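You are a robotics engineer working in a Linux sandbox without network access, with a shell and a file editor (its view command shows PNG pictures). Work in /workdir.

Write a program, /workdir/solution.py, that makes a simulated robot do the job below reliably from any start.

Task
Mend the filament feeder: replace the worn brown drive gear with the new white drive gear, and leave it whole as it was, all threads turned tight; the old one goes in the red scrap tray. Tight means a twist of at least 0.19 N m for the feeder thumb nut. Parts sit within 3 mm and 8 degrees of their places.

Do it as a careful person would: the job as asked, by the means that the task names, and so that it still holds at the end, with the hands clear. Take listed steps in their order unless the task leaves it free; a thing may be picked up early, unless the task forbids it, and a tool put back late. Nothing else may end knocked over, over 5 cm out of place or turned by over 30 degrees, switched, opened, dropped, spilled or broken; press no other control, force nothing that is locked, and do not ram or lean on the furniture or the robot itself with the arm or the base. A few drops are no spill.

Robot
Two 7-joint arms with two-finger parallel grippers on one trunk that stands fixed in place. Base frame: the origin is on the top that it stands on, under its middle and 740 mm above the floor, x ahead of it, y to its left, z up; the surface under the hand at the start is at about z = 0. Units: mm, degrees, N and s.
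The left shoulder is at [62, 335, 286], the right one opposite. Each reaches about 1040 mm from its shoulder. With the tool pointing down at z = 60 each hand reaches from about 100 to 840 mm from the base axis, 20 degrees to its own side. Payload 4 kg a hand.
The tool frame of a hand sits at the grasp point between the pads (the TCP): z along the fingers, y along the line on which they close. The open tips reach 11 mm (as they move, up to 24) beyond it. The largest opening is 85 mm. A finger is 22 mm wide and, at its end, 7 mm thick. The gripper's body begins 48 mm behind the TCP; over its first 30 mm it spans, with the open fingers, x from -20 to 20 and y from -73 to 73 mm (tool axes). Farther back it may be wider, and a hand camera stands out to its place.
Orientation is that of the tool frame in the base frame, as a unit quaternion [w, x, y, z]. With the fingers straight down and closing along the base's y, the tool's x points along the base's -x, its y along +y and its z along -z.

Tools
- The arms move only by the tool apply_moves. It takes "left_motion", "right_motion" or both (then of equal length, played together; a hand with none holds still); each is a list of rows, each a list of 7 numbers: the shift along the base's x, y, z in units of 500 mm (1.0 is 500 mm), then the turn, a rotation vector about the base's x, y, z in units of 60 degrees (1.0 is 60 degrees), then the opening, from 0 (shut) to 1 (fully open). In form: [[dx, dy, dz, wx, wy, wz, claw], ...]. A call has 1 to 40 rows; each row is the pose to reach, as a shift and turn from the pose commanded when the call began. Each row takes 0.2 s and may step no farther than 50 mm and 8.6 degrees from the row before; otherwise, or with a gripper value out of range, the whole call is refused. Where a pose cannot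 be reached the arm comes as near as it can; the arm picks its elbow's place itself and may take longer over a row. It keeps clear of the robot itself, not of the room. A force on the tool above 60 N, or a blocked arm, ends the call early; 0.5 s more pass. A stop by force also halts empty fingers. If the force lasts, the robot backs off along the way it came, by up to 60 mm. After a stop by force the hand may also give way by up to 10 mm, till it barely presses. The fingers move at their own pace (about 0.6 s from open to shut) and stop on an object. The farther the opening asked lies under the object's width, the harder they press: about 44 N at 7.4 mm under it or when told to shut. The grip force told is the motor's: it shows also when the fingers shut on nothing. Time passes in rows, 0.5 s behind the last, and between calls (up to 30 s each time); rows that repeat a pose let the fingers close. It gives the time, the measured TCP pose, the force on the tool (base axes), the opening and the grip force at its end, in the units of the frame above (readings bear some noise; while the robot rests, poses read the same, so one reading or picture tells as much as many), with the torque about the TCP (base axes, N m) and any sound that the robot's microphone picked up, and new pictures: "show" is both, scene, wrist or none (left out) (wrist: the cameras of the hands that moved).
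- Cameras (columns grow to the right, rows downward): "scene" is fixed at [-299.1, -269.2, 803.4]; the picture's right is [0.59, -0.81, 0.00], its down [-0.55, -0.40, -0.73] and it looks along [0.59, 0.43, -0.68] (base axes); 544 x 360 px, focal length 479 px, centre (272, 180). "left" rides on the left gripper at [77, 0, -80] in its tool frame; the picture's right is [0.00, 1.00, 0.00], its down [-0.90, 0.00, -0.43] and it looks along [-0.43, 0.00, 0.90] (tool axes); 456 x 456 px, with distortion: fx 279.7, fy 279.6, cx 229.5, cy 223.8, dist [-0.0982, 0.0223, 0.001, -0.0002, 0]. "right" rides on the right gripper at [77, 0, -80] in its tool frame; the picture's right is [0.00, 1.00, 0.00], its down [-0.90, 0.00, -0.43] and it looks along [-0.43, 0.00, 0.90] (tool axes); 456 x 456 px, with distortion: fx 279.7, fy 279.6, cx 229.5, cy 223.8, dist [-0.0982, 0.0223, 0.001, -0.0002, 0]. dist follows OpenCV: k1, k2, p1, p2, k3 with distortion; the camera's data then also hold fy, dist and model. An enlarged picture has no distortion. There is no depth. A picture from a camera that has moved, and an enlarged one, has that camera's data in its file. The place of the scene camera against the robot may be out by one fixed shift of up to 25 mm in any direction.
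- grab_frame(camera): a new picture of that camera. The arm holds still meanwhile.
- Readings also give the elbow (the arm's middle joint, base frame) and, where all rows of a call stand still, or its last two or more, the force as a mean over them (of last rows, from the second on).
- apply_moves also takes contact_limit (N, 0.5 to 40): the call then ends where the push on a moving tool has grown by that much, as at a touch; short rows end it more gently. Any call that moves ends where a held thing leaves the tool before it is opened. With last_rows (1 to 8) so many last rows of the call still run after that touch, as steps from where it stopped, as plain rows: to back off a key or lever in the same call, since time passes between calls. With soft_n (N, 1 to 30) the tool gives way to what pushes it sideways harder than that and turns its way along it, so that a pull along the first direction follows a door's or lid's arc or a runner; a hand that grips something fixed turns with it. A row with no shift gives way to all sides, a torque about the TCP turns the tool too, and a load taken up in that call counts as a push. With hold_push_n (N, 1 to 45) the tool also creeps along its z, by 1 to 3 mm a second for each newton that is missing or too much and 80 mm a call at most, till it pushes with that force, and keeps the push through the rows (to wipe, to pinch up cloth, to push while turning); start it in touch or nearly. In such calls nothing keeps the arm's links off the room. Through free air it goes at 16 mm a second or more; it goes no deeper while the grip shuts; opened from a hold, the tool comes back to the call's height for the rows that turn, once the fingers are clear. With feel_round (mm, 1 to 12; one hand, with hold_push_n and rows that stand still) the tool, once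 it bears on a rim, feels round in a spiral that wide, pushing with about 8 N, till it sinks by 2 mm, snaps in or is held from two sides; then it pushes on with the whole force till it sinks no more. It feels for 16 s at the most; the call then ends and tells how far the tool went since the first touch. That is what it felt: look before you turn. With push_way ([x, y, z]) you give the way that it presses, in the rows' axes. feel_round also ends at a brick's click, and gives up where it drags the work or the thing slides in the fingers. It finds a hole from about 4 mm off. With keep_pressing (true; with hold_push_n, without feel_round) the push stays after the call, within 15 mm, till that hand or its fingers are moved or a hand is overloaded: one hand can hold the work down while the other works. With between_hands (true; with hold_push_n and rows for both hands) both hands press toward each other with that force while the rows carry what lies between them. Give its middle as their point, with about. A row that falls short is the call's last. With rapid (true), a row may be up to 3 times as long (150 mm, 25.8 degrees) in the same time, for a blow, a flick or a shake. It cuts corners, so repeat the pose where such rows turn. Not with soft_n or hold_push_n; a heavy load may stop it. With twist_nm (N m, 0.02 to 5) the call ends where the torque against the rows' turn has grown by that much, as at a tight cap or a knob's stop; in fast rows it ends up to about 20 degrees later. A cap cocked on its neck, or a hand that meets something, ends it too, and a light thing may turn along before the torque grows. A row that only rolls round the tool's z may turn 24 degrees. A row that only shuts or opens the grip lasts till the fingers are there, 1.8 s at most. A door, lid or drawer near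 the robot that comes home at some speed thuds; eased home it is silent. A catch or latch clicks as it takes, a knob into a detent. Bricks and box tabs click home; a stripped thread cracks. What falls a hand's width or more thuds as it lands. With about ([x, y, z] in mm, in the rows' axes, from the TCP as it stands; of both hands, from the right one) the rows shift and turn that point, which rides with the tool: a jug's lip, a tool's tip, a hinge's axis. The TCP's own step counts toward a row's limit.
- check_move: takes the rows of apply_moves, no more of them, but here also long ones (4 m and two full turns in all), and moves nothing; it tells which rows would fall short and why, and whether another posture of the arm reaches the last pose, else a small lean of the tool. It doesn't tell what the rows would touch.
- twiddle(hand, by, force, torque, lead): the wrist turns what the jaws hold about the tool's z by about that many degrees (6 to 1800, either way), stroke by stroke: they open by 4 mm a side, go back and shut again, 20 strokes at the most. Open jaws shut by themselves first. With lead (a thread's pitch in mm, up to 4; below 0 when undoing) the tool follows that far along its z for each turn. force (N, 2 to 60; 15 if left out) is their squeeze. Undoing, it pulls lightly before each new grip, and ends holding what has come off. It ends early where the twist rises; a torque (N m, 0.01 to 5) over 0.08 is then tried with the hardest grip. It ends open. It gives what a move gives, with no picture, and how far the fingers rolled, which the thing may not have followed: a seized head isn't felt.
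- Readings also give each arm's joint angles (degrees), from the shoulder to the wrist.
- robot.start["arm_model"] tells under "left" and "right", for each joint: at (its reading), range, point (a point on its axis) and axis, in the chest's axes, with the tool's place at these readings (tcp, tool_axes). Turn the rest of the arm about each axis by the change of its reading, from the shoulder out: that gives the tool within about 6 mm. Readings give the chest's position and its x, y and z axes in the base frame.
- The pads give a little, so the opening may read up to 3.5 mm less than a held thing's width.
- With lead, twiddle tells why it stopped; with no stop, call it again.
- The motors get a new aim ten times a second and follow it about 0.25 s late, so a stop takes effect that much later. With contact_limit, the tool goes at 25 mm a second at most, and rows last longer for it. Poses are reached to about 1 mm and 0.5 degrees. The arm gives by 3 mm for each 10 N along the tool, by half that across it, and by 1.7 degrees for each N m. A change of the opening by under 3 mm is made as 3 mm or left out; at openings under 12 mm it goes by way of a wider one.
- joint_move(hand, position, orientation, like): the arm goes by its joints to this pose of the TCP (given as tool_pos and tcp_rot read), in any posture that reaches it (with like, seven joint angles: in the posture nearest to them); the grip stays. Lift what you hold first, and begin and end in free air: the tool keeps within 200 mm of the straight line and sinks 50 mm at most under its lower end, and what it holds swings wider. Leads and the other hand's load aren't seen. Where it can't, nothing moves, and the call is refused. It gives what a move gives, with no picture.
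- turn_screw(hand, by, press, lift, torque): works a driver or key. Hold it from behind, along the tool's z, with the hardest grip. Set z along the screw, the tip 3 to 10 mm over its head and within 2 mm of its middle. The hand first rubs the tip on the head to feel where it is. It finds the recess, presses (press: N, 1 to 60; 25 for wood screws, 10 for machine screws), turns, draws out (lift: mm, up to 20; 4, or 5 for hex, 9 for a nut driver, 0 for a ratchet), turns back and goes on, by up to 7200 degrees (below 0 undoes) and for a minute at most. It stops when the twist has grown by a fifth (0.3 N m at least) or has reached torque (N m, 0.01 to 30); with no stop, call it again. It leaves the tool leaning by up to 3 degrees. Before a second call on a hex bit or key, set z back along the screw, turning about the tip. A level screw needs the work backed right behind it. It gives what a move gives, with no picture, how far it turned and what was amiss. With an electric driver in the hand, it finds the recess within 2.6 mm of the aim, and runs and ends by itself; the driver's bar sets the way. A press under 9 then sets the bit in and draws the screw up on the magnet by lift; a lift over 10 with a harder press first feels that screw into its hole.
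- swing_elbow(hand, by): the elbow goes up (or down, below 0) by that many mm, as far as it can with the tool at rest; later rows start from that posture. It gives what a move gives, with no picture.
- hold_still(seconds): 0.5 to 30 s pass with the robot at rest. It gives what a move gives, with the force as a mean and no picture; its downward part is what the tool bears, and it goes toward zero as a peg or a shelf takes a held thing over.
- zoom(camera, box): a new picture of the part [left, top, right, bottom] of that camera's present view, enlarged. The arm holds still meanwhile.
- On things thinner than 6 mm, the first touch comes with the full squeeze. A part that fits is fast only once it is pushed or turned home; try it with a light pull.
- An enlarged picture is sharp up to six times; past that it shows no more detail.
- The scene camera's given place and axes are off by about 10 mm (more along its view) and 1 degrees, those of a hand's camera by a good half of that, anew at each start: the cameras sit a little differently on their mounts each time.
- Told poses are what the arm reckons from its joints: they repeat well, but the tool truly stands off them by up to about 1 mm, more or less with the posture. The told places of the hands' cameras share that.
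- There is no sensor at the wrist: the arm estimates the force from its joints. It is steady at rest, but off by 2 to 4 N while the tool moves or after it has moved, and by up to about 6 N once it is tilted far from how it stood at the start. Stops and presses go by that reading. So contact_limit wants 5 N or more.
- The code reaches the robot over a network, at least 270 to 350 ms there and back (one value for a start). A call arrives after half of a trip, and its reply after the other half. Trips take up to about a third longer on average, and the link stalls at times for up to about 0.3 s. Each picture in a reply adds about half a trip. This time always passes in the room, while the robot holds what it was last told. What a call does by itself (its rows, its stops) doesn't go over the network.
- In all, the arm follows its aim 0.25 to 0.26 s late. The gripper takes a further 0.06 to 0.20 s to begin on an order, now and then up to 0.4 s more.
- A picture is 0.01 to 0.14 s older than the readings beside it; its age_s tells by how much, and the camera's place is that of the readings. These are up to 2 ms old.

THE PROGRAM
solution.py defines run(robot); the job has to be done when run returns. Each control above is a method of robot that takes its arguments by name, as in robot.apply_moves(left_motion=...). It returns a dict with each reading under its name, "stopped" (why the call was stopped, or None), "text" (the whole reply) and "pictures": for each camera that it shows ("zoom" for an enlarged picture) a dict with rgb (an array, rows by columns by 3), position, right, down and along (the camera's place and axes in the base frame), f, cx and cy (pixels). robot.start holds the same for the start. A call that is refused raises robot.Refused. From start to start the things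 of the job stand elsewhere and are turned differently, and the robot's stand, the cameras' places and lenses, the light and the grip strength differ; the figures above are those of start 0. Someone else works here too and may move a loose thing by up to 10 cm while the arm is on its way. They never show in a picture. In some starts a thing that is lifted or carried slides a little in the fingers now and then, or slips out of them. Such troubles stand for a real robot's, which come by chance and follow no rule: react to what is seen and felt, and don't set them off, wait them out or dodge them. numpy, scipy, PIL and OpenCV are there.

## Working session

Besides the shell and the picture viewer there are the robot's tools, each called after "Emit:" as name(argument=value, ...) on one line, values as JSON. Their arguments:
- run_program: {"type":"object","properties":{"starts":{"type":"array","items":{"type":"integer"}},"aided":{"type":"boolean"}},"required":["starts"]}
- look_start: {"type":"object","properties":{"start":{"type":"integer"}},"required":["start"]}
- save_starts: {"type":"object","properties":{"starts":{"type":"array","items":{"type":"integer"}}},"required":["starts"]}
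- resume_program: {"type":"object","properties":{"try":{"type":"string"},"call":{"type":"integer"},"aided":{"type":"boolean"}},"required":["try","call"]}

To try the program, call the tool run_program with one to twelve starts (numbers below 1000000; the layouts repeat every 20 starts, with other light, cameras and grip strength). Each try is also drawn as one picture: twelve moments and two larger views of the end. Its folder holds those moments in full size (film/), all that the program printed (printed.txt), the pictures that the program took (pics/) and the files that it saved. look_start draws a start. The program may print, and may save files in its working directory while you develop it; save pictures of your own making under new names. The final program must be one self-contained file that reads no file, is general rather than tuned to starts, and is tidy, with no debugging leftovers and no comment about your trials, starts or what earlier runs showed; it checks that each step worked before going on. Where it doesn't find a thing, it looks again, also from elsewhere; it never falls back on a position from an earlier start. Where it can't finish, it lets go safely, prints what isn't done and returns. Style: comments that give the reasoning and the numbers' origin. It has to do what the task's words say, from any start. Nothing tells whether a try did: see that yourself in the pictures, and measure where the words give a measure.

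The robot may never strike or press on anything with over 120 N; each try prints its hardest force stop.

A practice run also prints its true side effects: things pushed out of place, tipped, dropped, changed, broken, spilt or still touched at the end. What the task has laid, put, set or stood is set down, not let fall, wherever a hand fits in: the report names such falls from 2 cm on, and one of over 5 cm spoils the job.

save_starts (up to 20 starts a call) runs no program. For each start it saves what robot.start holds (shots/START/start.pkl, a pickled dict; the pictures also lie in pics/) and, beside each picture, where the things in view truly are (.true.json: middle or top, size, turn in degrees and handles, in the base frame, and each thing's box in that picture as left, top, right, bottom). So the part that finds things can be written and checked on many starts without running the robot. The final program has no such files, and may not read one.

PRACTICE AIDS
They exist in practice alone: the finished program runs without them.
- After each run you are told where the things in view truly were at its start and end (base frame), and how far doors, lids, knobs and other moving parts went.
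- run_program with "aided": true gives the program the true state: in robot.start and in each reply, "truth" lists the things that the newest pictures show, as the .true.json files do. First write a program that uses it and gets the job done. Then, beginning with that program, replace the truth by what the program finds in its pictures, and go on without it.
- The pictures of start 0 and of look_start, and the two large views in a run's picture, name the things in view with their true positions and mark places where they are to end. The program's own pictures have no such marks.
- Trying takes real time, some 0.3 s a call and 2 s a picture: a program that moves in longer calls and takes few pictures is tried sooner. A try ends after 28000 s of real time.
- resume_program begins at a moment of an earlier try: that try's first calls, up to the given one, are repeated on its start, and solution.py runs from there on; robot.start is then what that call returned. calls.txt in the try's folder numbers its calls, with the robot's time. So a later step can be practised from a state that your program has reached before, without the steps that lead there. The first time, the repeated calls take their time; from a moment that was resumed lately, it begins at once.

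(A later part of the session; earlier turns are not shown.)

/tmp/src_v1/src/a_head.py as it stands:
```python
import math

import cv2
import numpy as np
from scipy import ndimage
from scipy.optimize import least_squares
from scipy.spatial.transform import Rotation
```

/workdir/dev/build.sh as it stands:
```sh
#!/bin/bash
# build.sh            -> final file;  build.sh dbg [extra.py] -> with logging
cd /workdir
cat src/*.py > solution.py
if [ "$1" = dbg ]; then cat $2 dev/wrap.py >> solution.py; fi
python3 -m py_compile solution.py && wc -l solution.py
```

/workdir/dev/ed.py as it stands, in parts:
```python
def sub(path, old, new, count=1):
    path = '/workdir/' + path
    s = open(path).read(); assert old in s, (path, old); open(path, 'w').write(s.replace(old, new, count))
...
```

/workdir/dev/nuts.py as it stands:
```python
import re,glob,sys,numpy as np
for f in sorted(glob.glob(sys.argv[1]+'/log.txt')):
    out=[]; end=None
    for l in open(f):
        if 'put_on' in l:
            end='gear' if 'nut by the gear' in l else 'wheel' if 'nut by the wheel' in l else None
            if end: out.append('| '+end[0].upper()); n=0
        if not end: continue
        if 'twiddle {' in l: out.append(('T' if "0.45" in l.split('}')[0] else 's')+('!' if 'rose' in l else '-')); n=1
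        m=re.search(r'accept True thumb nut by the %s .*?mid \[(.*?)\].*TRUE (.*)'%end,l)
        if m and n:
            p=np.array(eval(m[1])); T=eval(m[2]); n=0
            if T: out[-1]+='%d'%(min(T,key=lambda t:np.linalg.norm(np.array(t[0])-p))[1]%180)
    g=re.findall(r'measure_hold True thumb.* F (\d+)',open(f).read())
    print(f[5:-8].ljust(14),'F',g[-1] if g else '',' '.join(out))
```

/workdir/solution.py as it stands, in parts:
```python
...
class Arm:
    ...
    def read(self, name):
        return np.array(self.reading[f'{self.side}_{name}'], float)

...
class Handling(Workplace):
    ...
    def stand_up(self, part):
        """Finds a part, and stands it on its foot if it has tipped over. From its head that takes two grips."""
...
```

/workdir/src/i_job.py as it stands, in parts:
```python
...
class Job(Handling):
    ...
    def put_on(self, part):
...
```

Emit:
run_program(starts=[340,342,343,347,349,351,352,358], aided=true)

```text
start 340: the program ran to its end; ended at 1763 s after 627 calls; force stops 0; side effects: none; picture: runs/044_start340/film.png
truly, at the start (base frame, mm): new white drive gear middle [273.0, 76.0, 16.0], turned 160.0 degrees; orange gear cover middle [185.0, 200.0, 80.0], turned -90.0 degrees; feeder thumb nut middle [185.0, 272.0, 86.0], turned -90.0 degrees; feeder thumb nut middle [185.0, 128.0, 86.0], turned -90.0 degrees; yellow feed wheel middle [185.0, 220.0, 94.0], turned -90.0 degrees; worn brown drive gear middle [185.0, 180.0, 50.0], turned -90.0 degrees; red scrap tray inside top [300.0, -200.0, 4.0], turned -90.0 degrees; leaflet middle [496.0, 242.0, 133.0], turned -100.0 degrees; gear peg middle [180.0, 0.0, 9.0], turned -90.0 degrees; red scrap tray middle [300.0, -200.0, 14.0],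 turned -90.0 degrees
truly, at the end (base frame, mm): new white drive gear middle [185.0, 179.0, 50.0], turned 160.0 degrees; orange gear cover middle [185.0, 200.0, 80.0], turned -90.0 degrees; feeder thumb nut middle [185.0, 272.0, 86.0], turned 46.0 degrees; feeder thumb nut middle [185.0, 128.0, 86.0], turned 65.0 degrees; yellow feed wheel middle [185.0, 220.0, 94.0], turned -90.0 degrees; worn brown drive gear middle [301.0, -200.0, 20.0], turned -91.0 degrees; red scrap tray inside top [300.0, -200.0, 4.0], turned -90.0 degrees; red scrap tray middle [300.0, -200.0, 14.0], turned -90.0 degrees; gear peg middle [180.0, 0.0, 9.0], turned -90.0 degrees
The feeder is mended and the old gear is in the scrap tray.

start 342: the program ran to its end; ended at 1850 s after 633 calls; force stops 0; side effects: none; picture: runs/044_start342/film.png
truly, at the start (base frame, mm): steel pinion middle [235.0, 220.0, 46.0], turned -72.0 degrees; new white drive gear middle [378.0, 126.0, 16.0], turned -60.0 degrees; orange gear cover middle [235.0, 200.0, 80.0], turned -90.0 degrees; feeder thumb nut middle [235.0, 272.0, 86.0], turned -90.0 degrees; feeder thumb nut middle [235.0, 128.0, 86.0], turned -90.0 degrees; yellow feed wheel middle [235.0, 220.0, 94.0], turned -90.0 degrees; worn brown drive gear middle [235.0, 180.0, 50.0], turned -90.0 degrees; red scrap tray inside top [350.0, -200.0, 4.0], turned -90.0 degrees; gear peg middle [344.0, 88.0, 9.0], turned -94.0 degrees; leaflet middle [599.0, 253.0, 133.0], turned -97.0 degrees; red scrap tray middle [350.0, -200.0, 14.0], turned -90.0 degrees
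truly, at the end (base frame, mm): steel pinion middle [235.0, 220.0, 46.0], turned -71.0 degrees; new white drive gear middle [235.0, 180.0, 50.0], turned -56.0 degrees; orange gear cover middle [235.0, 200.0, 80.0], turned -90.0 degrees; feeder thumb nut middle [235.0, 272.0, 86.0], turned -119.0 degrees; feeder thumb nut middle [235.0, 128.0, 86.0], turned -120.0 degrees; yellow feed wheel middle [235.0, 220.0, 94.0], turned -91.0 degrees; worn brown drive gear middle [349.0, -200.0, 20.0], turned -90.0 degrees; red scrap tray inside top [350.0, -200.0, 4.0], turned -90.0 degrees; red scrap tray middle [350.0, -200.0, 14.0], turned -90.0 degrees; gear peg middle [344.0, 88.0, 9.0], turned -94.0 degrees
The feeder is mended and the old gear is in the scrap tray.

start 343: the program ran to its end; ended at 1757 s after 612 calls; force stops 0; side effects: none; picture: runs/044_start343/film.png
truly, at the start (base frame, mm): new white drive gear middle [359.0, 104.0, 16.0], turned 159.0 degrees; orange gear cover middle [235.0, 150.0, 80.0], turned -90.0 degrees; feeder thumb nut middle [235.0, 222.0, 86.0], turned -90.0 degrees; feeder thumb nut middle [235.0, 78.0, 86.0], turned -90.0 degrees; yellow feed wheel middle [235.0, 170.0, 94.0], turned -90.0 degrees; worn brown drive gear middle [235.0, 130.0, 50.0], turned -90.0 degrees; red scrap tray inside top [350.0, -250.0, 4.0], turned -90.0 degrees; leaflet middle [619.0, 287.0, 133.0], turned -101.0 degrees; gear peg middle [230.0, -50.0, 9.0], turned -90.0 degrees; red scrap tray middle [350.0, -250.0, 14.0], turned -90.0 degrees
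truly, at the end (base frame, mm): new white drive gear middle [235.0, 130.0, 50.0], turned 158.0 degrees; orange gear cover middle [235.0, 149.0, 80.0], turned -90.0 degrees; feeder thumb nut middle [235.0, 222.0, 86.0], turned -119.0 degrees; feeder thumb nut middle [235.0, 78.0, 86.0], turned 61.0 degrees; yellow feed wheel middle [235.0, 170.0, 94.0], turned -91.0 degrees; worn brown drive gear middle [350.0, -250.0, 20.0], turned -90.0 degrees; red scrap tray inside top [350.0, -250.0, 4.0], turned -90.0 degrees; red scrap tray middle [350.0, -250.0, 14.0], turned -90.0 degrees; gear peg middle [230.0, -50.0, 9.0], turned -90.0 degrees
The feeder is mended and the old gear is in the scrap tray.

start 347: the program ran to its end; ended at 1710 s after 602 calls; force stops 0; side effects: none; picture: runs/044_start347/film.png
truly, at the start (base frame, mm): new white drive gear middle [347.0, -195.0, 16.0], turned 22.0 degrees; orange gear cover middle [235.0, 50.0, 80.0], turned -90.0 degrees; feeder thumb nut middle [235.0, 122.0, 86.0], turned -90.0 degrees; feeder thumb nut middle [235.0, -22.0, 86.0], turned -90.0 degrees; yellow feed wheel middle [235.0, 70.0, 94.0], turned -90.0 degrees; worn brown drive gear middle [235.0, 30.0, 50.0], turned -90.0 degrees; red scrap tray inside top [350.0, -350.0, 4.0], turned -90.0 degrees; leaflet middle [554.0, 103.0, 133.0], turned -109.0 degrees; gear peg middle [230.0, -150.0, 9.0], turned -90.0 degrees; red scrap tray middle [350.0, -350.0, 14.0], turned -90.0 degrees
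truly, at the end (base frame, mm): new white drive gear middle [235.0, 30.0, 50.0], turned 21.0 degrees; orange gear cover middle [235.0, 50.0, 80.0], turned -90.0 degrees; feeder thumb nut middle [235.0, 122.0, 86.0], turned -127.0 degrees; feeder thumb nut middle [235.0, -22.0, 86.0], turned 63.0 degrees; yellow feed wheel middle [235.0, 70.0, 94.0], turned -91.0 degrees; worn brown drive gear middle [350.0, -351.0, 20.0], turned -88.0 degrees; red scrap tray inside top [350.0, -350.0, 4.0], turned -90.0 degrees; red scrap tray middle [350.0, -350.0, 14.0], turned -90.0 degrees; gear peg middle [230.0, -150.0, 9.0], turned -90.0 degrees
The feeder is mended and the old gear is in the scrap tray.

start 349: the program ran to its end; ended at 1896 s after 645 calls; force stops 0; side effects: none; picture: runs/044_start349/film.png
truly, at the start (base frame, mm): new white drive gear middle [369.0, 38.0, 16.0], turned -13.0 degrees; orange gear cover middle [235.0, 200.0, 80.0], turned -90.0 degrees; feeder thumb nut middle [235.0, 272.0, 86.0], turned -90.0 degrees; feeder thumb nut middle [235.0, 128.0, 86.0], turned -90.0 degrees; yellow feed wheel middle [235.0, 220.0, 94.0], turned -90.0 degrees; worn brown drive gear middle [235.0, 180.0, 50.0], turned -90.0 degrees; red scrap tray inside top [350.0, -200.0, 4.0], turned -90.0 degrees; leaflet middle [528.0, 311.0, 133.0], turned -90.0 degrees; gear peg middle [230.0, 0.0, 9.0], turned -90.0 degrees; red scrap tray middle [350.0, -200.0, 14.0], turned -90.0 degrees
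truly, at the end (base frame, mm): new white drive gear middle [235.0, 180.0, 50.0], turned -9.0 degrees; orange gear cover middle [235.0, 200.0, 80.0], turned -90.0 degrees; feeder thumb nut middle [235.0, 272.0, 86.0], turned -110.0 degrees; feeder thumb nut middle [235.0, 128.0, 86.0], turned -129.0 degrees; yellow feed wheel middle [235.0, 220.0, 94.0], turned -91.0 degrees; worn brown drive gear middle [350.0, -200.0, 20.0], turned -90.0 degrees; red scrap tray inside top [350.0, -200.0, 4.0], turned -90.0 degrees; red scrap tray middle [350.0, -200.0, 14.0], turned -90.0 degrees; gear peg middle [230.0, 0.0, 9.0], turned -90.0 degrees; leaflet middle [528.0, 311.0, 133.0], turned -90.0 degrees
The feeder is mended and the old gear is in the scrap tray.

start 351: the program ran to its end; ended at 1881 s after 627 calls; force stops 0; side effects: none; picture: runs/044_start351/film.png
truly, at the start (base frame, mm): new white drive gear middle [223.0, 36.0, 16.0], turned 82.0 degrees; orange gear cover middle [235.0, 150.0, 80.0], turned -90.0 degrees; feeder thumb nut middle [235.0, 222.0, 86.0], turned -90.0 degrees; feeder thumb nut middle [235.0, 78.0, 86.0], turned -90.0 degrees; yellow feed wheel middle [235.0, 170.0, 94.0], turned -90.0 degrees; worn brown drive gear middle [235.0, 130.0, 50.0], turned -90.0 degrees; red scrap tray inside top [350.0, -250.0, 4.0], turned -90.0 degrees; leaflet middle [593.0, 65.0, 133.0], turned -77.0 degrees; gear peg middle [230.0, -50.0, 9.0], turned -90.0 degrees; red scrap tray middle [350.0, -250.0, 14.0], turned -90.0 degrees
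truly, at the end (base frame, mm): new white drive gear middle [235.0, 129.0, 50.0], turned 80.0 degrees; orange gear cover middle [235.0, 150.0, 80.0], turned -90.0 degrees; feeder thumb nut middle [235.0, 222.0, 86.0], turned -121.0 degrees; feeder thumb nut middle [235.0, 78.0, 86.0], turned 59.0 degrees; yellow feed wheel middle [235.0, 170.0, 94.0], turned -91.0 degrees; worn brown drive gear middle [350.0, -251.0, 20.0], turned -90.0 degrees; red scrap tray inside top [350.0, -250.0, 4.0], turned -90.0 degrees; red scrap tray middle [350.0, -250.0, 14.0], turned -90.0 degrees; gear peg middle [230.0, -50.0, 9.0], turned -90.0 degrees
The feeder is mended and the old gear is in the scrap tray.

start 352: the program ran to its end; ended at 1769 s after 622 calls; force stops 0; side effects: none; picture: runs/044_start352/film.png
truly, at the start (base frame, mm): new white drive gear middle [75.0, 191.0, 16.0], turned 67.0 degrees; orange gear cover middle [185.0, 150.0, 80.0], turned -90.0 degrees; feeder thumb nut middle [185.0, 222.0, 86.0], turned -90.0 degrees; feeder thumb nut middle [185.0, 78.0, 86.0], turned -90.0 degrees; yellow feed wheel middle [185.0, 170.0, 94.0], turned -90.0 degrees; worn brown drive gear middle [185.0, 130.0, 50.0], turned -90.0 degrees; red scrap tray inside top [300.0, -250.0, 4.0], turned -90.0 degrees; leaflet middle [489.0, 179.0, 133.0], turned -98.0 degrees; gear peg middle [180.0, -50.0, 9.0], turned -90.0 degrees; red scrap tray middle [300.0, -250.0, 14.0], turned -90.0 degrees
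truly, at the end (base frame, mm): new white drive gear middle [185.0, 130.0, 50.0], turned 126.0 degrees; orange gear cover middle [186.0, 150.0, 80.0], turned -90.0 degrees; feeder thumb nut middle [185.0, 222.0, 86.0], turned -118.0 degrees; feeder thumb nut middle [185.0, 78.0, 86.0], turned 64.0 degrees; yellow feed wheel middle [185.0, 170.0, 94.0], turned -91.0 degrees; worn brown drive gear middle [300.0, -250.0, 20.0], turned -90.0 degrees; red scrap tray inside top [300.0, -250.0, 4.0], turned -90.0 degrees; red scrap tray middle [300.0, -250.0, 14.0], turned -90.0 degrees; gear peg middle [180.0, -50.0, 9.0], turned -90.0 degrees
The feeder is mended and the old gear is in the scrap tray.

start 358: the program ran to its end; ended at 1711 s after 600 calls; force stops 0; side effects: none; picture: runs/044_start358/film.png
truly, at the start (base frame, mm): new white drive gear middle [257.0, -182.0, 16.0], turned 87.0 degrees; orange gear cover middle [185.0, 50.0, 80.0], turned -90.0 degrees; feeder thumb nut middle [185.0, 122.0, 86.0], turned -90.0 degrees; feeder thumb nut middle [185.0, -22.0, 86.0], turned -90.0 degrees; yellow feed wheel middle [185.0, 70.0, 94.0], turned -90.0 degrees; worn brown drive gear middle [185.0, 30.0, 50.0], turned -90.0 degrees; red scrap tray inside top [300.0, -350.0, 4.0], turned -90.0 degrees; leaflet middle [524.0, -56.0, 133.0], turned -78.0 degrees; red scrap tray middle [300.0, -350.0, 14.0], turned -90.0 degrees; gear peg middle [180.0, -150.0, 9.0], turned -90.0 degrees
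truly, at the end (base frame, mm): new white drive gear middle [185.0, 30.0, 50.0], turned 87.0 degrees; orange gear cover middle [185.0, 50.0, 80.0], turned -90.0 degrees; feeder thumb nut middle [185.0, 122.0, 86.0], turned 61.0 degrees; feeder thumb nut middle [185.0, -22.0, 86.0], turned 63.0 degrees; yellow feed wheel middle [185.0, 70.0, 94.0], turned -90.0 degrees; worn brown drive gear middle [301.0, -350.0, 20.0], turned -91.0 degrees; red scrap tray inside top [300.0, -350.0, 4.0], turned -90.0 degrees; red scrap tray middle [300.0, -350.0, 14.0], turned -90.0 degrees; gear peg middle [180.0, -150.0, 9.0], turned -90.0 degrees
The feeder is mended and the old gear is in the scrap tray.
```

```bash
cd /workdir && dev/build.sh; python3 dev/nuts.py 'runs/044_*'; grep -H "TROUBLE" runs/044_*/log.txt | cut -c6-200
```

```text
1885 solution.py
044_start340   F 45 | G s-94 s-96 s!92 T!85 T!82 | W s-77 s-67 s!61 T-51 T!51 | G s!69 T-67 T!67 | W s!53 T-51 T-50 s!48 T!47 T-46 | G s!67 T!67 T-65
044_start342   F 38 | G s-89 s-89 s!87 T-78 T!77 | W s-88 s-79 s!79 T!65 T-63 | G s!62 T-61 T!61 | W s!62 T-61 T!61 | G s!61 T!60 T-60
044_start343   F 40 | G s-91 s-92 s!89 T-79 T!78 | W s-86 s-84 s!68 T-62 T!62 | G s!64 T-63 T!63 | W s!62 T!62 T!61 | G s!63 T!62 T-61
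044_start347   F 48 | G s-88 s-28 s!82 T!78 T-75 | W s-78 s-78 s!63 T-53 T!53 | G s!72 T!65 T!65 | W s!54 T-53 T!53 | G s!64 T-63 T!63
044_start349   F 47 | G s-77 s-76 s!74 T!66 T!66 | W s-104 s-104 s!83 T-76 T!75 | G s!69 T!55 T-51 | W s!75 T-74 T-73 s!71 T!70 T!70 | G s!55 T-51 T!51
044_start351   F 39 | G s-90 s-90 s!88 T-78 T-76 s!76 T-74 T-73 | W s-85 s-84 s!74 T!66 T-63 | G s!70 T-65 T!65 | W s!60 T!60 T-59 | G s!61 T!61 T-59
044_start352   F 51 | G s-93 s-94 s!90 T-78 T!77 | W s-81 s-80 s!70 T!60 T!62 | G s!73 T!69 T-66 | W s!62 T!62 T!62 | G s!65 T!65 T-64
044_start358   F 51 | G s-91 s-42 s!91 T!80 T-77 | W s-82 s-80 s!67 T!65 T-61 | G s!71 T!67 T-64 | W s!66 T!62 T!61 | G s!64 T!64 T-63
044_start349/log.txt:  867.8 c313   TROUBLE the fingers did not get the thrust bearing
```

```bash
cd /workdir; cat src/i_job.py; cat dev/again.py; cat dev/build.sh
```

```text
# ---------------------------------------------------------------------------
# The job
# ---------------------------------------------------------------------------

PITCH = 1.0  # of the M6 studs
# The twist reading scatters by 0.1 N m and a nut keeps some 0.03 N m less than the
# wrist felt, so 0.45 N m is safely over the 0.19 asked for; the thread bears 0.65.
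SNUG, TIGHT = 0.3, 0.45
# A look from above gives a mounted part's height to about 2.5 mm. One that has hung
# up on teeth, a stud or a shaft's end is 6 mm high and more.
HIGH = 4.5


class Job(Handling):

    def __init__(self, robot):
        super().__init__(robot)
        gear_shaft = Post(-20, 78)
        self.wheel = Part('feed wheel', WHEEL, 'yellow', Post(20, 98), rest=85, seat=84, width=32, tips=6)
        self.nuts = [Part(f'thumb nut by the {end}', NUT, 'black', Post(station, 86), rest=85.5, seat=79, width=24.5, tips=4)
                     for end, station in (('wheel', 72), ('gear', -72))]
        self.cover = Part('gear cover', COVER, 'orange', Post(0, 98), rest=74, seat=74, width=40, tips=1.5)
        self.bearing = Part('thrust bearing', BEARING, 'dark red', gear_shaft, rest=75.5, seat=66, width=22, tips=1.5)
        self.old_gear, self.new_gear = (
            Part(f'{colour} drive gear', GEAR, colour, gear_shaft, rest=34, seat=34, width=19, tips=24)
            for colour in ('brown', 'white'))
        self.tray = Thing('scrap tray', TRAY, 'red')
        self.things = [self.wheel, *self.nuts, self.cover, self.bearing, self.old_gear, self.new_gear, self.tray]

    def steps(self):
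        """The leaflet's order: strip the feeder from the top down, and build it up again."""
        kept = [self.wheel, *self.nuts, self.cover, self.bearing]
        return ([('find the feeder, the new gear and the tray', self.get_ready, ())]
                + [(f'take off the {part.name}', self.take_off, (part,)) for part in kept]
                + [('put the old gear in the tray', self.scrap, ())]
                + [(f'fit the {part.name}', self.put_on, (part,)) for part in [self.new_gear, *reversed(kept)]]
                + [('see that the old gear is still in the tray', self.scrap, ())])

    def get_ready(self):
        # The idle hand waits high up and out to its side.
        self.other_arm.rise(400)
        self.other_arm.move(at_height(self.other_arm.foot + [270, 230, 0], 400))
        views = self.find_feeder()
        for part in (self.wheel, *self.nuts, self.cover, self.bearing, self.old_gear):
            part.post.place = self.on_feeder(part.post.station, 0)
            part.position, part.rotation = at_height(part.post.place, part.seat), turn('z', self.feeder_heading)
            part.mounted = True
        for thing in (self.new_gear, self.tray):
            if not self.search(thing, views, []):
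                self.locate(thing)

    # ----- Taking apart -----

    def unscrew(self, nut):
        """Turns the gripped nut off its stud, about six turns, and ends holding it."""
        self.held = None
        for _ in range(10):
            if 'still held' in self.arm.twiddle(by=-1800, force=15, lead=-PITCH):
                # The hand has followed the nut up, so it sits as it was gripped.
                self.held = nut
                return
            self.follow_nut(nut)
        raise Trouble(f'the {nut.name} does not come off')

    def follow_nut(self, nut):
        """Sees how far a nut has gone and sets the open fingers round it again, as they may have slipped."""
        self.arm.set_fingers(nut.width + 20)
        if not self.see_mounted(nut, approach=False):
            raise Trouble(f'the {nut.name} is not on its stud')
        self.arm.move(nut.position + (nut.tips + finger_reach(nut.width)) * UP, lean=0, step=SLOW_STEP, tolerance=0.7)

    def ease_bearing(self):
        """Pushes the bearing up its shaft with the old gear, until it lies loose on the shaft's end.

        Its fit takes up to 25 N, all that the pads hold on steel; on the gear's teeth they hold twice that.
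        """
        gear, bearing, across = self.old_gear, self.bearing, 2 * self.old_gear.shape.radius
        # The tips go no lower than the teeth, 14 mm over the gear's foot: filament fittings lie below.
        teeth = gear.position + (14 + finger_reach(across)) * UP
        self.travel([(teeth, self.feeder_heading + turned, 0.0) for turned in (0, 180)], WIDEST, without=gear, above=25)
        self.lower(teeth, 'the fingers met something before they were round the old gear')
        self.arm.set_fingers(0)
        if abs(self.arm.width - across) > 3.5:
            raise Trouble('the fingers did not get the old gear')
        loose = bearing.post.top - 0.5
        # The arm gives by 1 mm for each 2 N or so; 1.5 mm at a time, it pulls 45 N at the most.
        for _ in range(22):
            if self.arm.position[2] - teeth[2] > loose - bearing.seat:
                break
            self.arm.nudge(1.5 * UP)
        self.arm.move(teeth, step=2)
        self.arm.set_fingers(WIDEST)
        if not self.see_mounted(bearing) or bearing.position[2] < loose - 3:
            raise Trouble('the bearing does not come loose')
        bearing.position[2] = loose

    def take_off(self, part):
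        self.stand_up(part)
        # One that has slipped out of the fingers may lie on the feeder.
        if part.position[2] > 0:
            if part is self.bearing and part.mounted and part.position[2] < part.rest - 1:
                self.ease_bearing()
            self.reach_round(part)
            self.grip(part)
            if part.shape is NUT and part.mounted:
                self.unscrew(part)
            self.lift()
            self.put_aside()

    def is_scrapped(self):
        gear, tray = self.old_gear, self.tray
        self.locate(gear)
        if gear.mounted:
            return False
        self.locate(tray)
        # Between the tray's walls the gear's middle has 26 by 16 mm of play each way; the pictures add 4.
        along, across, _ = abs((gear.middle - tray.position) @ tray.rotation)
        return along < 30 and across < 20 and gear.bulk()[:, 2].min() < TRAY_FLOOR + 5

    def scrap(self):
        gear = self.old_gear
        if self.is_scrapped():
            return
        if gear.tipped:
            self.stand_up(gear)
        self.pick_up(gear)
        self.locate(self.tray)
        # Close to the arm's foot the hand only gets down with the wrist leaning outward.
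        floor = at_height(self.tray.position, TRAY_FLOOR)
        inward = heading(self.arm.foot - floor)
        self.set_down((floor, bearing, -tipped * math.cos(math.radians(bearing - inward)))
                      for tipped in (0, 9, 18) for bearing in self.bearings())
        if not self.is_scrapped():
            raise Trouble('the old gear is not in the tray')

    # ----- Putting together -----

    def check_square(self, part):
        """The hand makes up for a swing and for some sliding, but a nut has to turn about the tool's own axis."""
        lean, offset = (3, 2.5) if part.shape is NUT else (20, 15)
        if abs(self.hold_lean) > lean or abs(self.hold_position[0]) > offset:
            raise Trouble(f'the {part.name} sits askew in the fingers')

    def slide_on(self, part):
        """Lowers the held part onto its post until a light push takes it no farther."""
        post, rest = part.post, at_height(part.post.place, part.rest)
        first = self.feeder_heading if post.bearing is None else post.bearing
        bearings = [first, first + 180] if part.shape.boxes else self.bearings(first)
        self.check_square(part)
        _, bearing, _ = self.travel([self.carrying_pose(rest, bearing) for bearing in bearings],
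                                    above=post.top - part.rest + 12)
        if not self.measure_hold():
            raise Trouble(f'the {part.name} has slid too far in the fingers')
        self.check_square(part)
        # The shafts' chamfers take up about 1 mm. If it sits on a shaft's end all the same, it is
        # tried a little to each side; if it stops lower down, on teeth or studs, a little turned.
        asides = [radius * turn('z', angle)[:, 0] for radius in (1.0, 2.0) for angle in range(0, 360, 60)]
        turns = [0.6, -0.6, 1.2, -1.2] if part.shape.boxes else [4, -4, 8, -8]
        aside, turned, foot = np.zeros(3), 0.0, post.top
        # The height is felt to about 1.5 mm; a part with a long way down is allowed twice that.
        down = part.rest + (3 if post.top - part.rest > 6 else 1.5)
        if part is self.bearing:
            # It may stop on the chamfer, from where pressing takes it on; tried aside, it would tip in the fingers.
            down = post.top + 1
        while True:
            self.arm.move(*self.carrying_pose(at_height(rest, foot + 2.5) + aside, bearing + turned),
                          step=SLOW_STEP, tolerance=0.4)
            # The second, firmer push lets a chamfer draw the hand over.
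            for limit, step in ((TOUCH, 3), (14, 1.5)):
                self.arm.feel(self.carrying_pose(rest + aside - 10 * UP, bearing)[0], limit=limit, step=step)
                foot = self.held_pose()[0][2]
                if foot < down and (part is not self.bearing or limit > TOUCH):
                    part.mounted = True
                    return
            if foot < post.top - 3 and turns:
                turned = turns.pop(0)
            elif asides and foot >= post.top - 3:
                aside = asides.pop(0)
            else:
                raise Trouble(f'the {part.name} does not go on')

    def press(self, part, force):
        """Presses on a part with the fingertips, which straddle the shaft, and feels how high it then is."""
        reach = part.shape.height + finger_reach(0)
        over = at_height(part.position, max(part.position[2] + reach, part.post.top + finger_reach(0)) + 1)
        self.travel([(over, bearing, 0.0) for bearing in self.bearings()], 13, without=part, above=10)
        self.arm.feel(at_height(over, part.seat + reach - 3))
        self.arm.push(force, 2.4)
        part.position[2] = self.arm.position[2] - reach
        self.arm.rise(over[2] + 10, 10)

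    def press_home(self, part):
        """Push fits take 5 to 45 N. The wheel goes its last millimetre with a snap."""
        for force in (30, 45, 45):
            self.press(part, force)
            high = part.position[2] - part.seat
            # Touch tells the height to about 0.7 mm.
            if high < 1.5 and (force == 45 or ('snap' in self.arm.heard if part is self.wheel else high < 0.5)):
                return
        raise Trouble(f'the {part.name} does not go home')

    def turn_nut(self, nut, **how):
        """Turns a nut on its stud and sees where it then is; tells whether the twist rose."""
        rose = 'rose' in self.arm.twiddle(**how)
        self.follow_nut(nut)
        return rose

    def screw_on(self, nut):
        """Runs a nut down until the twist rises with the nut on the cover, then tightens it."""
        rounds_down = jams = 0
        for _ in range(10):
            rose = self.turn_nut(nut, by=900, force=15, lead=PITCH, torque=SNUG)
            # It has 6 mm to go, and the picture gives its height to about 1.5 mm.
            if nut.position[2] < nut.seat + 2.5:
                rounds_down += 1
                # Fingers too weak for the twist asked slip instead. The hardest grip slips at 0.35 N m
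                # and more, so five turns after the nut was seen down it is tight even without a stop.
                surely = rounds_down > 2
                if rose or surely:
                    # A single stop may come early, by the reading's scatter, so it is tightened twice.
                    stops = [self.turn_nut(nut, by=90, force=60, lead=PITCH, torque=TIGHT) for _ in range(2)]
                    if any(stops) or surely:
                        return
            elif rose:
                jams += 1
                if jams % 2 == 0:
                    # Stiff for the second time and still high up: it has started askew and is backed off.
                    self.turn_nut(nut, by=-720, force=15, lead=-PITCH)
        raise Trouble(f'the {nut.name} does not tighten')

    def see_on_feeder(self, part):
        if not self.see_mounted(part):
            raise Trouble(f'the {part.name} is not on the feeder')

    def put_on(self, part):
        self.stand_up(part)
        self.arm.heard = ''
        pressed = part in (self.bearing, self.wheel)
        if not part.mounted or part.position[2] > part.rest + HIGH:
            self.pick_up(part)
            self.slide_on(part)
            if part.shape is NUT:
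                part.position, self.held = self.held_pose()[0], None
            else:
                self.let_go()
        elif part.shape is NUT:
            self.reach_round(part)
        if part.shape is NUT:
            self.screw_on(part)
        elif pressed:
            felt = part.position[2]
            self.see_on_feeder(part)
            if part.position[2] < felt - HIGH:
                # A push fit does not sink by itself; one that has tipped can look like that.
                part.mounted, part.dropped = False, True
                raise Trouble(f'the {part.name} has tipped on its shaft')
            self.press_home(part)
        self.see_on_feeder(part)
        if part.position[2] > part.seat + HIGH:
            raise Trouble(f'the {part.name} is not down on its seat')

    # ----- When a step goes wrong -----

    def carry_out(self, step, arguments):
        """Each step starts with a look, so after trouble it can simply be begun again."""
        troubles = []
        for _ in range(8):
            try:
                if troubles:
                    self.free_hand()
                # Short of its aim twice running, the arm may have wound a joint up to its end.
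                if sum(isinstance(trouble, OutOfReach) for trouble in troubles[-2:]) == 2:
                    self.arm.unflip()
                return step(*arguments)
            except Trouble as trouble:
                troubles.append(trouble)
        raise troubles[-1]

    def withdraw(self):
        """Leaves the hand empty and clear of everything."""
        for _ in range(3):
            try:
                self.free_hand()
                return self.arm.rise(300)
            except Trouble as trouble:
                print(f'While withdrawing: {trouble}.')


def run(robot):
    job = Job(robot)
    steps = job.steps()
    for done, (_, step, arguments) in enumerate(steps):
        try:
            job.carry_out(step, arguments)
        except (Trouble, robot.Refused) as trouble:
            print(f'Stopped: {trouble}. Not done: ' + '; '.join(name for name, _, _ in steps[done:]) + '.')
            break
    else:
        print('The feeder is mended and the old gear is in the scrap tray.')
    job.withdraw()

_steps0 = Job.steps
def _steps1(self):
    S = _steps0(self)
    return S[:-2] + [('again', self.put_on, (self.nuts[k],)) for k in (1, 0, 1)] + S[-2:]
Job.steps = _steps1
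#!/bin/bash
# build.sh            -> final file;  build.sh dbg [extra.py] -> with logging
cd /workdir
cat src/*.py > solution.py
if [ "$1" = dbg ]; then cat $2 dev/wrap.py >> solution.py; fi
python3 -m py_compile solution.py && wc -l solution.py
```

```bash
cd /workdir; cat src/a_head.py; cat src/h_handling.py
```

```text
"""Replaces the filament feeder's worn brown drive gear with the new white one.

The right arm does the work, guided by its hand camera. It surveys the bench,
calibrates the camera on the feeder, and takes off the feed wheel, the two thumb
nuts, the cover and the thrust bearing, which it sets down on free table. The old
gear goes in the scrap tray, the new one on its shaft, and the rest goes back in
reverse order, the push fits pressed home and the nuts turned tight.

Things are found by laying wire models on the pictures' edges. Every step begins
and ends with a look, so a part that was moved or has slipped is found again and
the step is repeated.
"""

import math
from itertools import islice

import cv2
import numpy as np
from scipy import ndimage
from scipy.optimize import least_squares
from scipy.spatial.transform import Rotation


# ---------------------------------------------------------------------------
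# Holding and carrying
# ---------------------------------------------------------------------------

# Near the table the hand leans back till its body comes down to it, and forward till the camera does.
LEAN_BACK, LEAN_FORWARD = -64, 32


class Handling(Workplace):
    """Gripping, carrying and setting down."""

    def grip_poses(self, part):
        """Ways to grip a standing part, the best first.

        A lean, or a grip toward an oblong's end, gets closer to something tall or to the arm's own foot.
        """
        along = part.rotation[:, 0]
        # In steps of 30 degrees from the feeder's heading the wheel's flutes always come back the same way.
        bearings = [heading(along), heading(-along)] if part.shape.boxes else self.bearings()
        for lean in range(0, LEAN_FORWARD + 1, 8):
            # The tips' lower corner is 11 mm from their middle, which has to be well down on the part.
            height = part.tips + 11 * math.sin(math.radians(lean))
            for shift in (0, 35, -35) if part.shape.boxes else (0,) * (height < part.shape.height - 2):
                tips = part.position + shift * along + height * UP
                for bearing in bearings:
                    yield tips - finger_reach(part.width) * posture(bearing, lean)[:, 2], bearing, lean

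    def righting_poses(self, part):
        """Ways to grip a tipped part across its widest rim; those first from which the hand can turn it farthest."""
        radius, bottom, top = max(part.shape.drums)
        axis, tipped, floor = part.rotation[:, 2], tilt(part.rotation), part.bulk()[:, 2].min()
        centre = part.position + axis * (bottom + top) / 2
        # The bearing is toward the part's top, and the hand then leans back; or the other way round.
        ways = ([(heading(axis), LEAN_BACK), (heading(axis) + 180, LEAN_FORWARD)] if tipped < 170
                else [(bearing, LEAN_BACK) for bearing in self.bearings()])
        choices = [(min(tipped, (lean - end) * -np.sign(end)), bearing, lean)
                   for bearing, end in ways for lean in range(LEAN_BACK, LEAN_FORWARD + 1, 4)]
        for turned, bearing, lean in sorted(choices, key=lambda choice: (-choice[0], abs(choice[2]))):
            along = posture(bearing, lean)[:, 2]
            # The tips reach just past the rim's middle, and farther where they come across its flutes.
            tips = centre + along * (1 + radius / 6 * np.linalg.norm(np.cross(along, axis)))
            if turned > 0 and tips[2] - 11 * abs(math.sin(math.radians(lean))) > floor:
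                yield tips - finger_reach(part.span) * along, bearing, lean

    def reach_round(self, part):
        """Brings the open fingers round a part, from a side where nothing will hide it from the camera."""
        heights = self.heights(4, part)

        def hidden(pose):
            sight = np.linspace(part.middle, pose[0] + posture(*pose[1:]) @ self.camera.offset, 40)[8:]
            return (sight[:, 2] < heights[BENCH.index(sight)]).any()

        poses = (self.righting_poses(part) if part.tipped and part.shape.drums
                 else sorted(self.grip_poses(part), key=hidden))
        goal = self.travel(poses, min(part.span + 20, WIDEST), without=part,
                           above=max(np.ptp(part.bulk()[:, 2]), SMALL) + 6 - part.tips * (not part.tipped))
        self.lower(goal[0], f'the fingers met something before they were round the {part.name}')

    def lower(self, position, complaint):
        """Feels the way down to where nothing should be touched. A lone touch may be the reading's noise."""
        if self.arm.feel(position) and self.arm.feel(position) and self.arm.position[2] > position[2] + 1.5:
            raise Trouble(complaint)

    def grip(self, part):
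        """Shuts the fingers on a part and notes how it sits in them."""
        self.arm.set_fingers(0)
        # Widths read true to 1 mm; across teeth, or a rim that is gripped askew, to 3.
        if abs(self.arm.width - part.span) > (3.5 if part.tipped else 1.8):
            # If they hold something all the same, the part does not lie as it seemed to.
            part.dropped = self.arm.width > 5
            raise Trouble(f'the fingers did not get the {part.name}')
        self.held, self.lean_error = part, 0.0
        self.hold_position = (part.position - self.arm.position) @ self.arm.rotation
        self.hold_rotation = self.arm.rotation.T @ part.rotation
        # The fingers have squared it up and centred it between them.
        axis = self.hold_rotation[:, 2]
        self.hold_rotation = from_vector(np.degrees(np.cross(axis, axis * [1, 0, 1]))) @ self.hold_rotation
        self.hold_position[1] -= (self.hold_position + self.hold_rotation @ part.shape.middle)[1]
        if self.measure_hold(height_known=True) and part.mounted and part.position[2] < part.seat + 0.1:
            part.post.place, part.post.bearing = at_height(self.held_pose()[0], 0), self.arm.bearing
        # It still stands upright, so a lean of a degree or two in the picture is the measure's own.
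        self.lean_error = np.clip(self.hold_lean - self.arm.lean, -2.5, 2.5)

    def held_pose(self):
        return self.arm.position + self.arm.rotation @ self.hold_position, self.arm.rotation @ self.hold_rotation

    def has_slipped_out(self):
        return self.arm.width < self.held.width - 5

    def check_held(self):
        if self.has_slipped_out():
            raise Trouble(f'the {self.held.name} is no longer in the fingers')

    def measure_hold(self, height_known=False):
        """Looks how the part sits in the fingers; tells whether it could be made out.

        The slanted camera cannot tell a shift along the fingers from one across them.
        So what it shows is put down to a level shift while the part's height is known
        from what it stands on, and to sliding down while it hangs.
        """
        part, shape, axes = self.held, self.held.shape, turn('z', self.arm.bearing)
        self.check_held()
        position, rotation = self.held_pose()
        view = self.camera.close(shape.bulk() @ rotation.T + position, 10)
        # The arm has settled a little meanwhile.
        position, rotation = self.held_pose()
        along, across = around(7, 0.2), around(1.2, 0.2)
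        shifts = (lattice(along, across, [0]) if height_known else lattice([0], across, along)) @ axes.T
        # Between flat pads a part may also swing about the line on which they close.
        spread = [2 if height_known else 0.01, 1, 0.01 if height_known else 2, 0.01, 3, 0.01 if shape.boxes else 10]
        match = 0.0
        for swings in ([0], around(30, 4)):
            rotations = [from_vector(swing * axes[:, 1]) @ rotation @ turn('z', spin)
                         for swing in sorted(swings, key=abs) for spin in shape.spins()]
            fitted = fit_pose(shape, [view], *best_pose(shape, view, position, rotations, shifts)[1:], spread, axes)
            if fitted[0] > match + 0.03:
                match, best = fitted[0], fitted[1:]
            if match > shape.in_hand:
                break
        if match < 0.6 * shape.in_hand:
            return False
        self.hold_position = (best[0] - self.arm.position) @ self.arm.rotation
        self.hold_rotation = self.arm.rotation.T @ best[1]
        # The part is truly midway between the fingers: what shows off that is the camera's own error.
        self.camera.mount[0] -= np.clip(self.hold_position[1], -1, 1)
        self.hold_position[1] = 0.0
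        return True

    @property
    def hold_lean(self):
        """The lean of the hand at which the held part is upright."""
        lean = math.degrees(math.atan2(-self.hold_rotation[0, 2], -self.hold_rotation[2, 2])) - self.lean_error
        # A part on its head could be turned either way; the hand has more room backward.
        return lean - 360 if lean > 160 else lean

    def carrying_pose(self, foot, bearing, tipped=0.0):
        """The hand's pose that has the held part standing here, upright or `tipped` on an edge."""
        # A lean within the measure's own error is left out.
        lean = (self.hold_lean if abs(self.hold_lean) > 1.5 else 0.0) + tipped
        lowest = (self.held.shape.bulk() @ turn('y', tipped).T)[:, 2].min()
        return foot - lowest * UP - posture(bearing, lean) @ self.hold_position, bearing, lean

    def let_go(self):
        self.check_held()
        part, opening = self.held, min(self.held.span + 18, WIDEST)
        position, rotation = self.held_pose()
        part.position, part.rotation, self.held = position, turn('z', heading(rotation[:, 0])), None
        # Every part rocks back onto its foot from 20 degrees; from farther over it may settle any way.
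        part.dropped = tilt(rotation) > 20
        self.arm.set_fingers(opening)

    def lift(self):
        """Draws the held part slowly off its post or the table."""
        part = self.held
        clear = part.post.top + 6 if part.mounted else part.position[2] + 10
        self.arm.rise(self.arm.position[2] + clear - self.held_pose()[0][2], SLOW_STEP)
        part.mounted = False
        if not self.measure_hold() and not (part.tipped and part.shape.drums):
            raise Trouble(f'the {part.name} does not sit in the fingers as it should')

    def pick_up(self, part):
        self.reach_round(part)
        self.grip(part)
        self.lift()

    def set_down(self, places):
        """Sets the held part down on the first of these places (foot, bearing, tipped) that the hand gets to."""
        part, origin = self.held, np.zeros(3)
        position, bearing, lean = self.travel(
            (self.carrying_pose(foot + 6 * UP, bearing, tipped) for foot, bearing, tipped in places), above=14)
        tipped = lean - self.carrying_pose(origin, bearing)[2]
        foot = position - self.carrying_pose(6 * UP, bearing, tipped)[0]
        self.measure_hold()
        touch_down, bearing, lean = self.carrying_pose(foot, bearing, tipped)
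        self.arm.move(touch_down + 10 * UP, bearing, lean, step=10)
        self.lower(touch_down + 4 * UP, f'the place for the {part.name} is taken')
        if not self.arm.feel(touch_down - 12 * UP, step=2):
            raise Trouble(f'the {part.name} found nothing to stand on')
        self.let_go()
        part.position[2] = foot[2]

    def free_cells(self, room, leaning):
        """Points on the table with `room` round them, the handiest first. A hand that is `leaning` far needs more."""
        cells = BENCH.cells[::5, ::5].reshape(-1, 3)
        reach = np.linalg.norm(cells[:, :2] - self.arm.foot[:2], axis=1)
        # The upright hand gets down to the table from 240 mm off the arm's foot outward; the
        # camera's look needs 77 mm more. The table's back edge lies just behind the robot.
        nearest, farthest = (400, 600) if leaning else (300, 660)
        free = (room[BENCH.index(cells)] > 46) & (reach > nearest) & (reach < farthest) & (cells[:, 0] > 90)
        cells, reach = cells[free], reach[free]
        # Within 130 mm of something tall the hand and its camera cannot turn every way. A part that
        # someone moves by a hand's width should still lie clear of that, and within reach.
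        clear = ndimage.distance_transform_edt(self.fixed < 120)[BENCH.index(cells)] * BENCH.step
        unhandy = (3 * np.maximum((220 if leaning else 130) - clear, 0)
                   + 1.5 * np.maximum.reduce([190 - clear, reach - 570, 350 - reach, 0 * reach]))
        return cells[np.argsort(np.linalg.norm(cells[:, :2] - self.arm.position[:2], axis=1) + unhandy)]

    def free_places(self, part):
        """Places on the table for the held part, with room for the open fingers, the handiest first.

        A part that is held askew is brought as near to upright as the hand can lean.
        """
        room, loose = ndimage.distance_transform_edt(self.heights(0, part) == 0) * BENCH.step, self.heights(14, part)
        cells = self.free_cells(room, abs(self.hold_lean) > 20 or part.tipped)
        points, bulk = hand_points(min(part.span + 20, WIDEST)), part.shape.bulk()

        def fits(foot, offset, bearing, lean):
            # The wrist, 310 mm behind the TCP, folds the elbow to its end if it comes close to the shoulder.
            wrist = foot + offset - 310 * posture(bearing, lean)[:, 2]
            # An oblong part lies along the hand's bearing.
            return (gap(wrist, self.arm.foot) > 300 + abs(lean) and self.arm.unwound(bearing, foot) is not None
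                    and room[BENCH.index(bulk @ turn('z', bearing).T + foot)].min() > 20
                    and self.headroom(loose, points, (foot + offset, bearing, lean)) > 0)

        def places(tipped):
            given = []
            for turns in ((0,), (-30, 30, -60, 60, -90, -120)):
                poses = [self.carrying_pose(2 * UP, self.feeder_heading + turned, tipped) for turned in turns]
                for foot in cells:
                    for pose in poses:
                        if all(gap(foot, other) > 40 for other in given) and fits(foot, *pose):
                            given.append(foot)
                            yield foot, pose[1], tipped

        farthest = np.clip(self.hold_lean, LEAN_BACK, LEAN_FORWARD)
        for lean in np.linspace(farthest, 0, 1 + int(abs(farthest) / 4)):
            tipped = lean - self.hold_lean
            # The part has to reach the table before the hand does.
            tipped_pose = self.carrying_pose(0 * UP, 0, tipped)
            if abs(lean) <= 4 or self.headroom(0 * loose, hand_points(part.span), tipped_pose) >= 0:
                yield from islice(places(tipped), 12)

    def put_aside(self):
        self.set_down(self.free_places(self.held))

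    def stand_up(self, part):
        """Finds a part, and stands it on its foot if it has tipped over. From its head that takes two grips."""
        for _ in range(6):
            self.locate(part)
            if not part.tipped:
                return
            self.pick_up(part)
            self.put_aside()
        raise Trouble(f'the {part.name} does not stand up')

    def free_hand(self):
        """Gets the hand empty and clear, setting down what it still holds."""
        part = self.held
        if part and self.has_slipped_out():
            part.position = at_height(self.held_pose()[0], 0)
            part.dropped, self.held = True, None
            part.mounted = gap(part.position, part.post.place) < 10
        elif part and part.mounted:
            self.let_go()
        elif part:
            self.arm.rise(self.arm.position[2] + 20, SLOW_STEP)
            self.put_aside()
        elif self.arm.opening < self.arm.width - 3:
            self.arm.set_fingers(min(self.arm.width + 15, WIDEST))
        self.arm.rise(min(self.arm.position[2] + 30, 170), 10)
```

```bash
cd /workdir; cat > /tmp/edit1.py <<'EOF'
exec(open('/workdir/dev/ed.py').read())
sub('src/i_job.py', """        kept = [self.wheel, *self.nuts, self.cover, self.bearing]
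        return ([('find the feeder, the new gear and the tray', self.get_ready, ())]
                + [(f'take off the {part.name}', self.take_off, (part,)) for part in kept]
                + [('put the old gear in the tray', self.scrap, ())]
                + [(f'fit the {part.name}', self.put_on, (part,)) for part in [self.new_gear, *reversed(kept)]]
                + [('see that the old gear is still in the tray', self.scrap, ())])
""", """        stack = [*self.nuts, self.cover, self.bearing]
        return ([('find the feeder, the new gear and the tray', self.get_ready, ())]
                + [(f'take off the {part.name}', self.take_off, (part,)) for part in [self.wheel, *stack]]
                + [('put the old gear in the tray', self.scrap, ())]
                + [(f'fit the {part.name}', self.put_on, (part,)) for part in [self.new_gear, *reversed(stack)]]
                # The second nut draws the cover down, which takes up to 0.2 N m off the first. So both are
                # gone over again, in the same order; the second then moves too little to slacken the first.
                + [(f'retighten the {nut.name}', self.put_on, (nut,)) for nut in reversed(self.nuts)]
                + [(f'fit the {self.wheel.name}', self.put_on, (self.wheel,)),
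                   ('see that the old gear is still in the tray', self.scrap, ())])
""")
sub('src/i_job.py', """    def put_on(self, part):
        self.stand_up(part)
""", """    def put_on(self, part):
        \"\"\"Sets a part on its post, unless it is there already, and makes it fast.\"\"\"
        self.stand_up(part)
""")
sub('src/a_head.py', """reverse order, the push fits pressed home and the nuts turned tight.
""", """reverse order, the push fits pressed home and the nuts turned tight in two rounds.
""")
EOF
python3 /tmp/edit1.py; dev/build.sh; awk 'length>125' solution.py; cp solution.py dev/solution_final_v3.py; diff dev/solution_final_v2.py solution.py
```

```text
1890 solution.py
7c7
< reverse order, the push fits pressed home and the nuts turned tight.
---
> reverse order, the push fits pressed home and the nuts turned tight in two rounds.
1617c1617
<         kept = [self.wheel, *self.nuts, self.cover, self.bearing]
---
>         stack = [*self.nuts, self.cover, self.bearing]
1619c1619
<                 + [(f'take off the {part.name}', self.take_off, (part,)) for part in kept]
---
>                 + [(f'take off the {part.name}', self.take_off, (part,)) for part in [self.wheel, *stack]]
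1621,1622c1621,1626
<                 + [(f'fit the {part.name}', self.put_on, (part,)) for part in [self.new_gear, *reversed(kept)]]
<                 + [('see that the old gear is still in the tray', self.scrap, ())])
---
>                 + [(f'fit the {part.name}', self.put_on, (part,)) for part in [self.new_gear, *reversed(stack)]]
>                 # The second nut draws the cover down, which takes up to 0.2 N m off the first. So both are
>                 # gone over again, in the same order; the second then moves too little to slacken the first.
>                 + [(f'retighten the {nut.name}', self.put_on, (nut,)) for nut in reversed(self.nuts)]
>                 + [(f'fit the {self.wheel.name}', self.put_on, (self.wheel,)),
>                    ('see that the old gear is still in the tray', self.scrap, ())])
1820a1825
>         """Sets a part on its post, unless it is there already, and makes it fast."""
```

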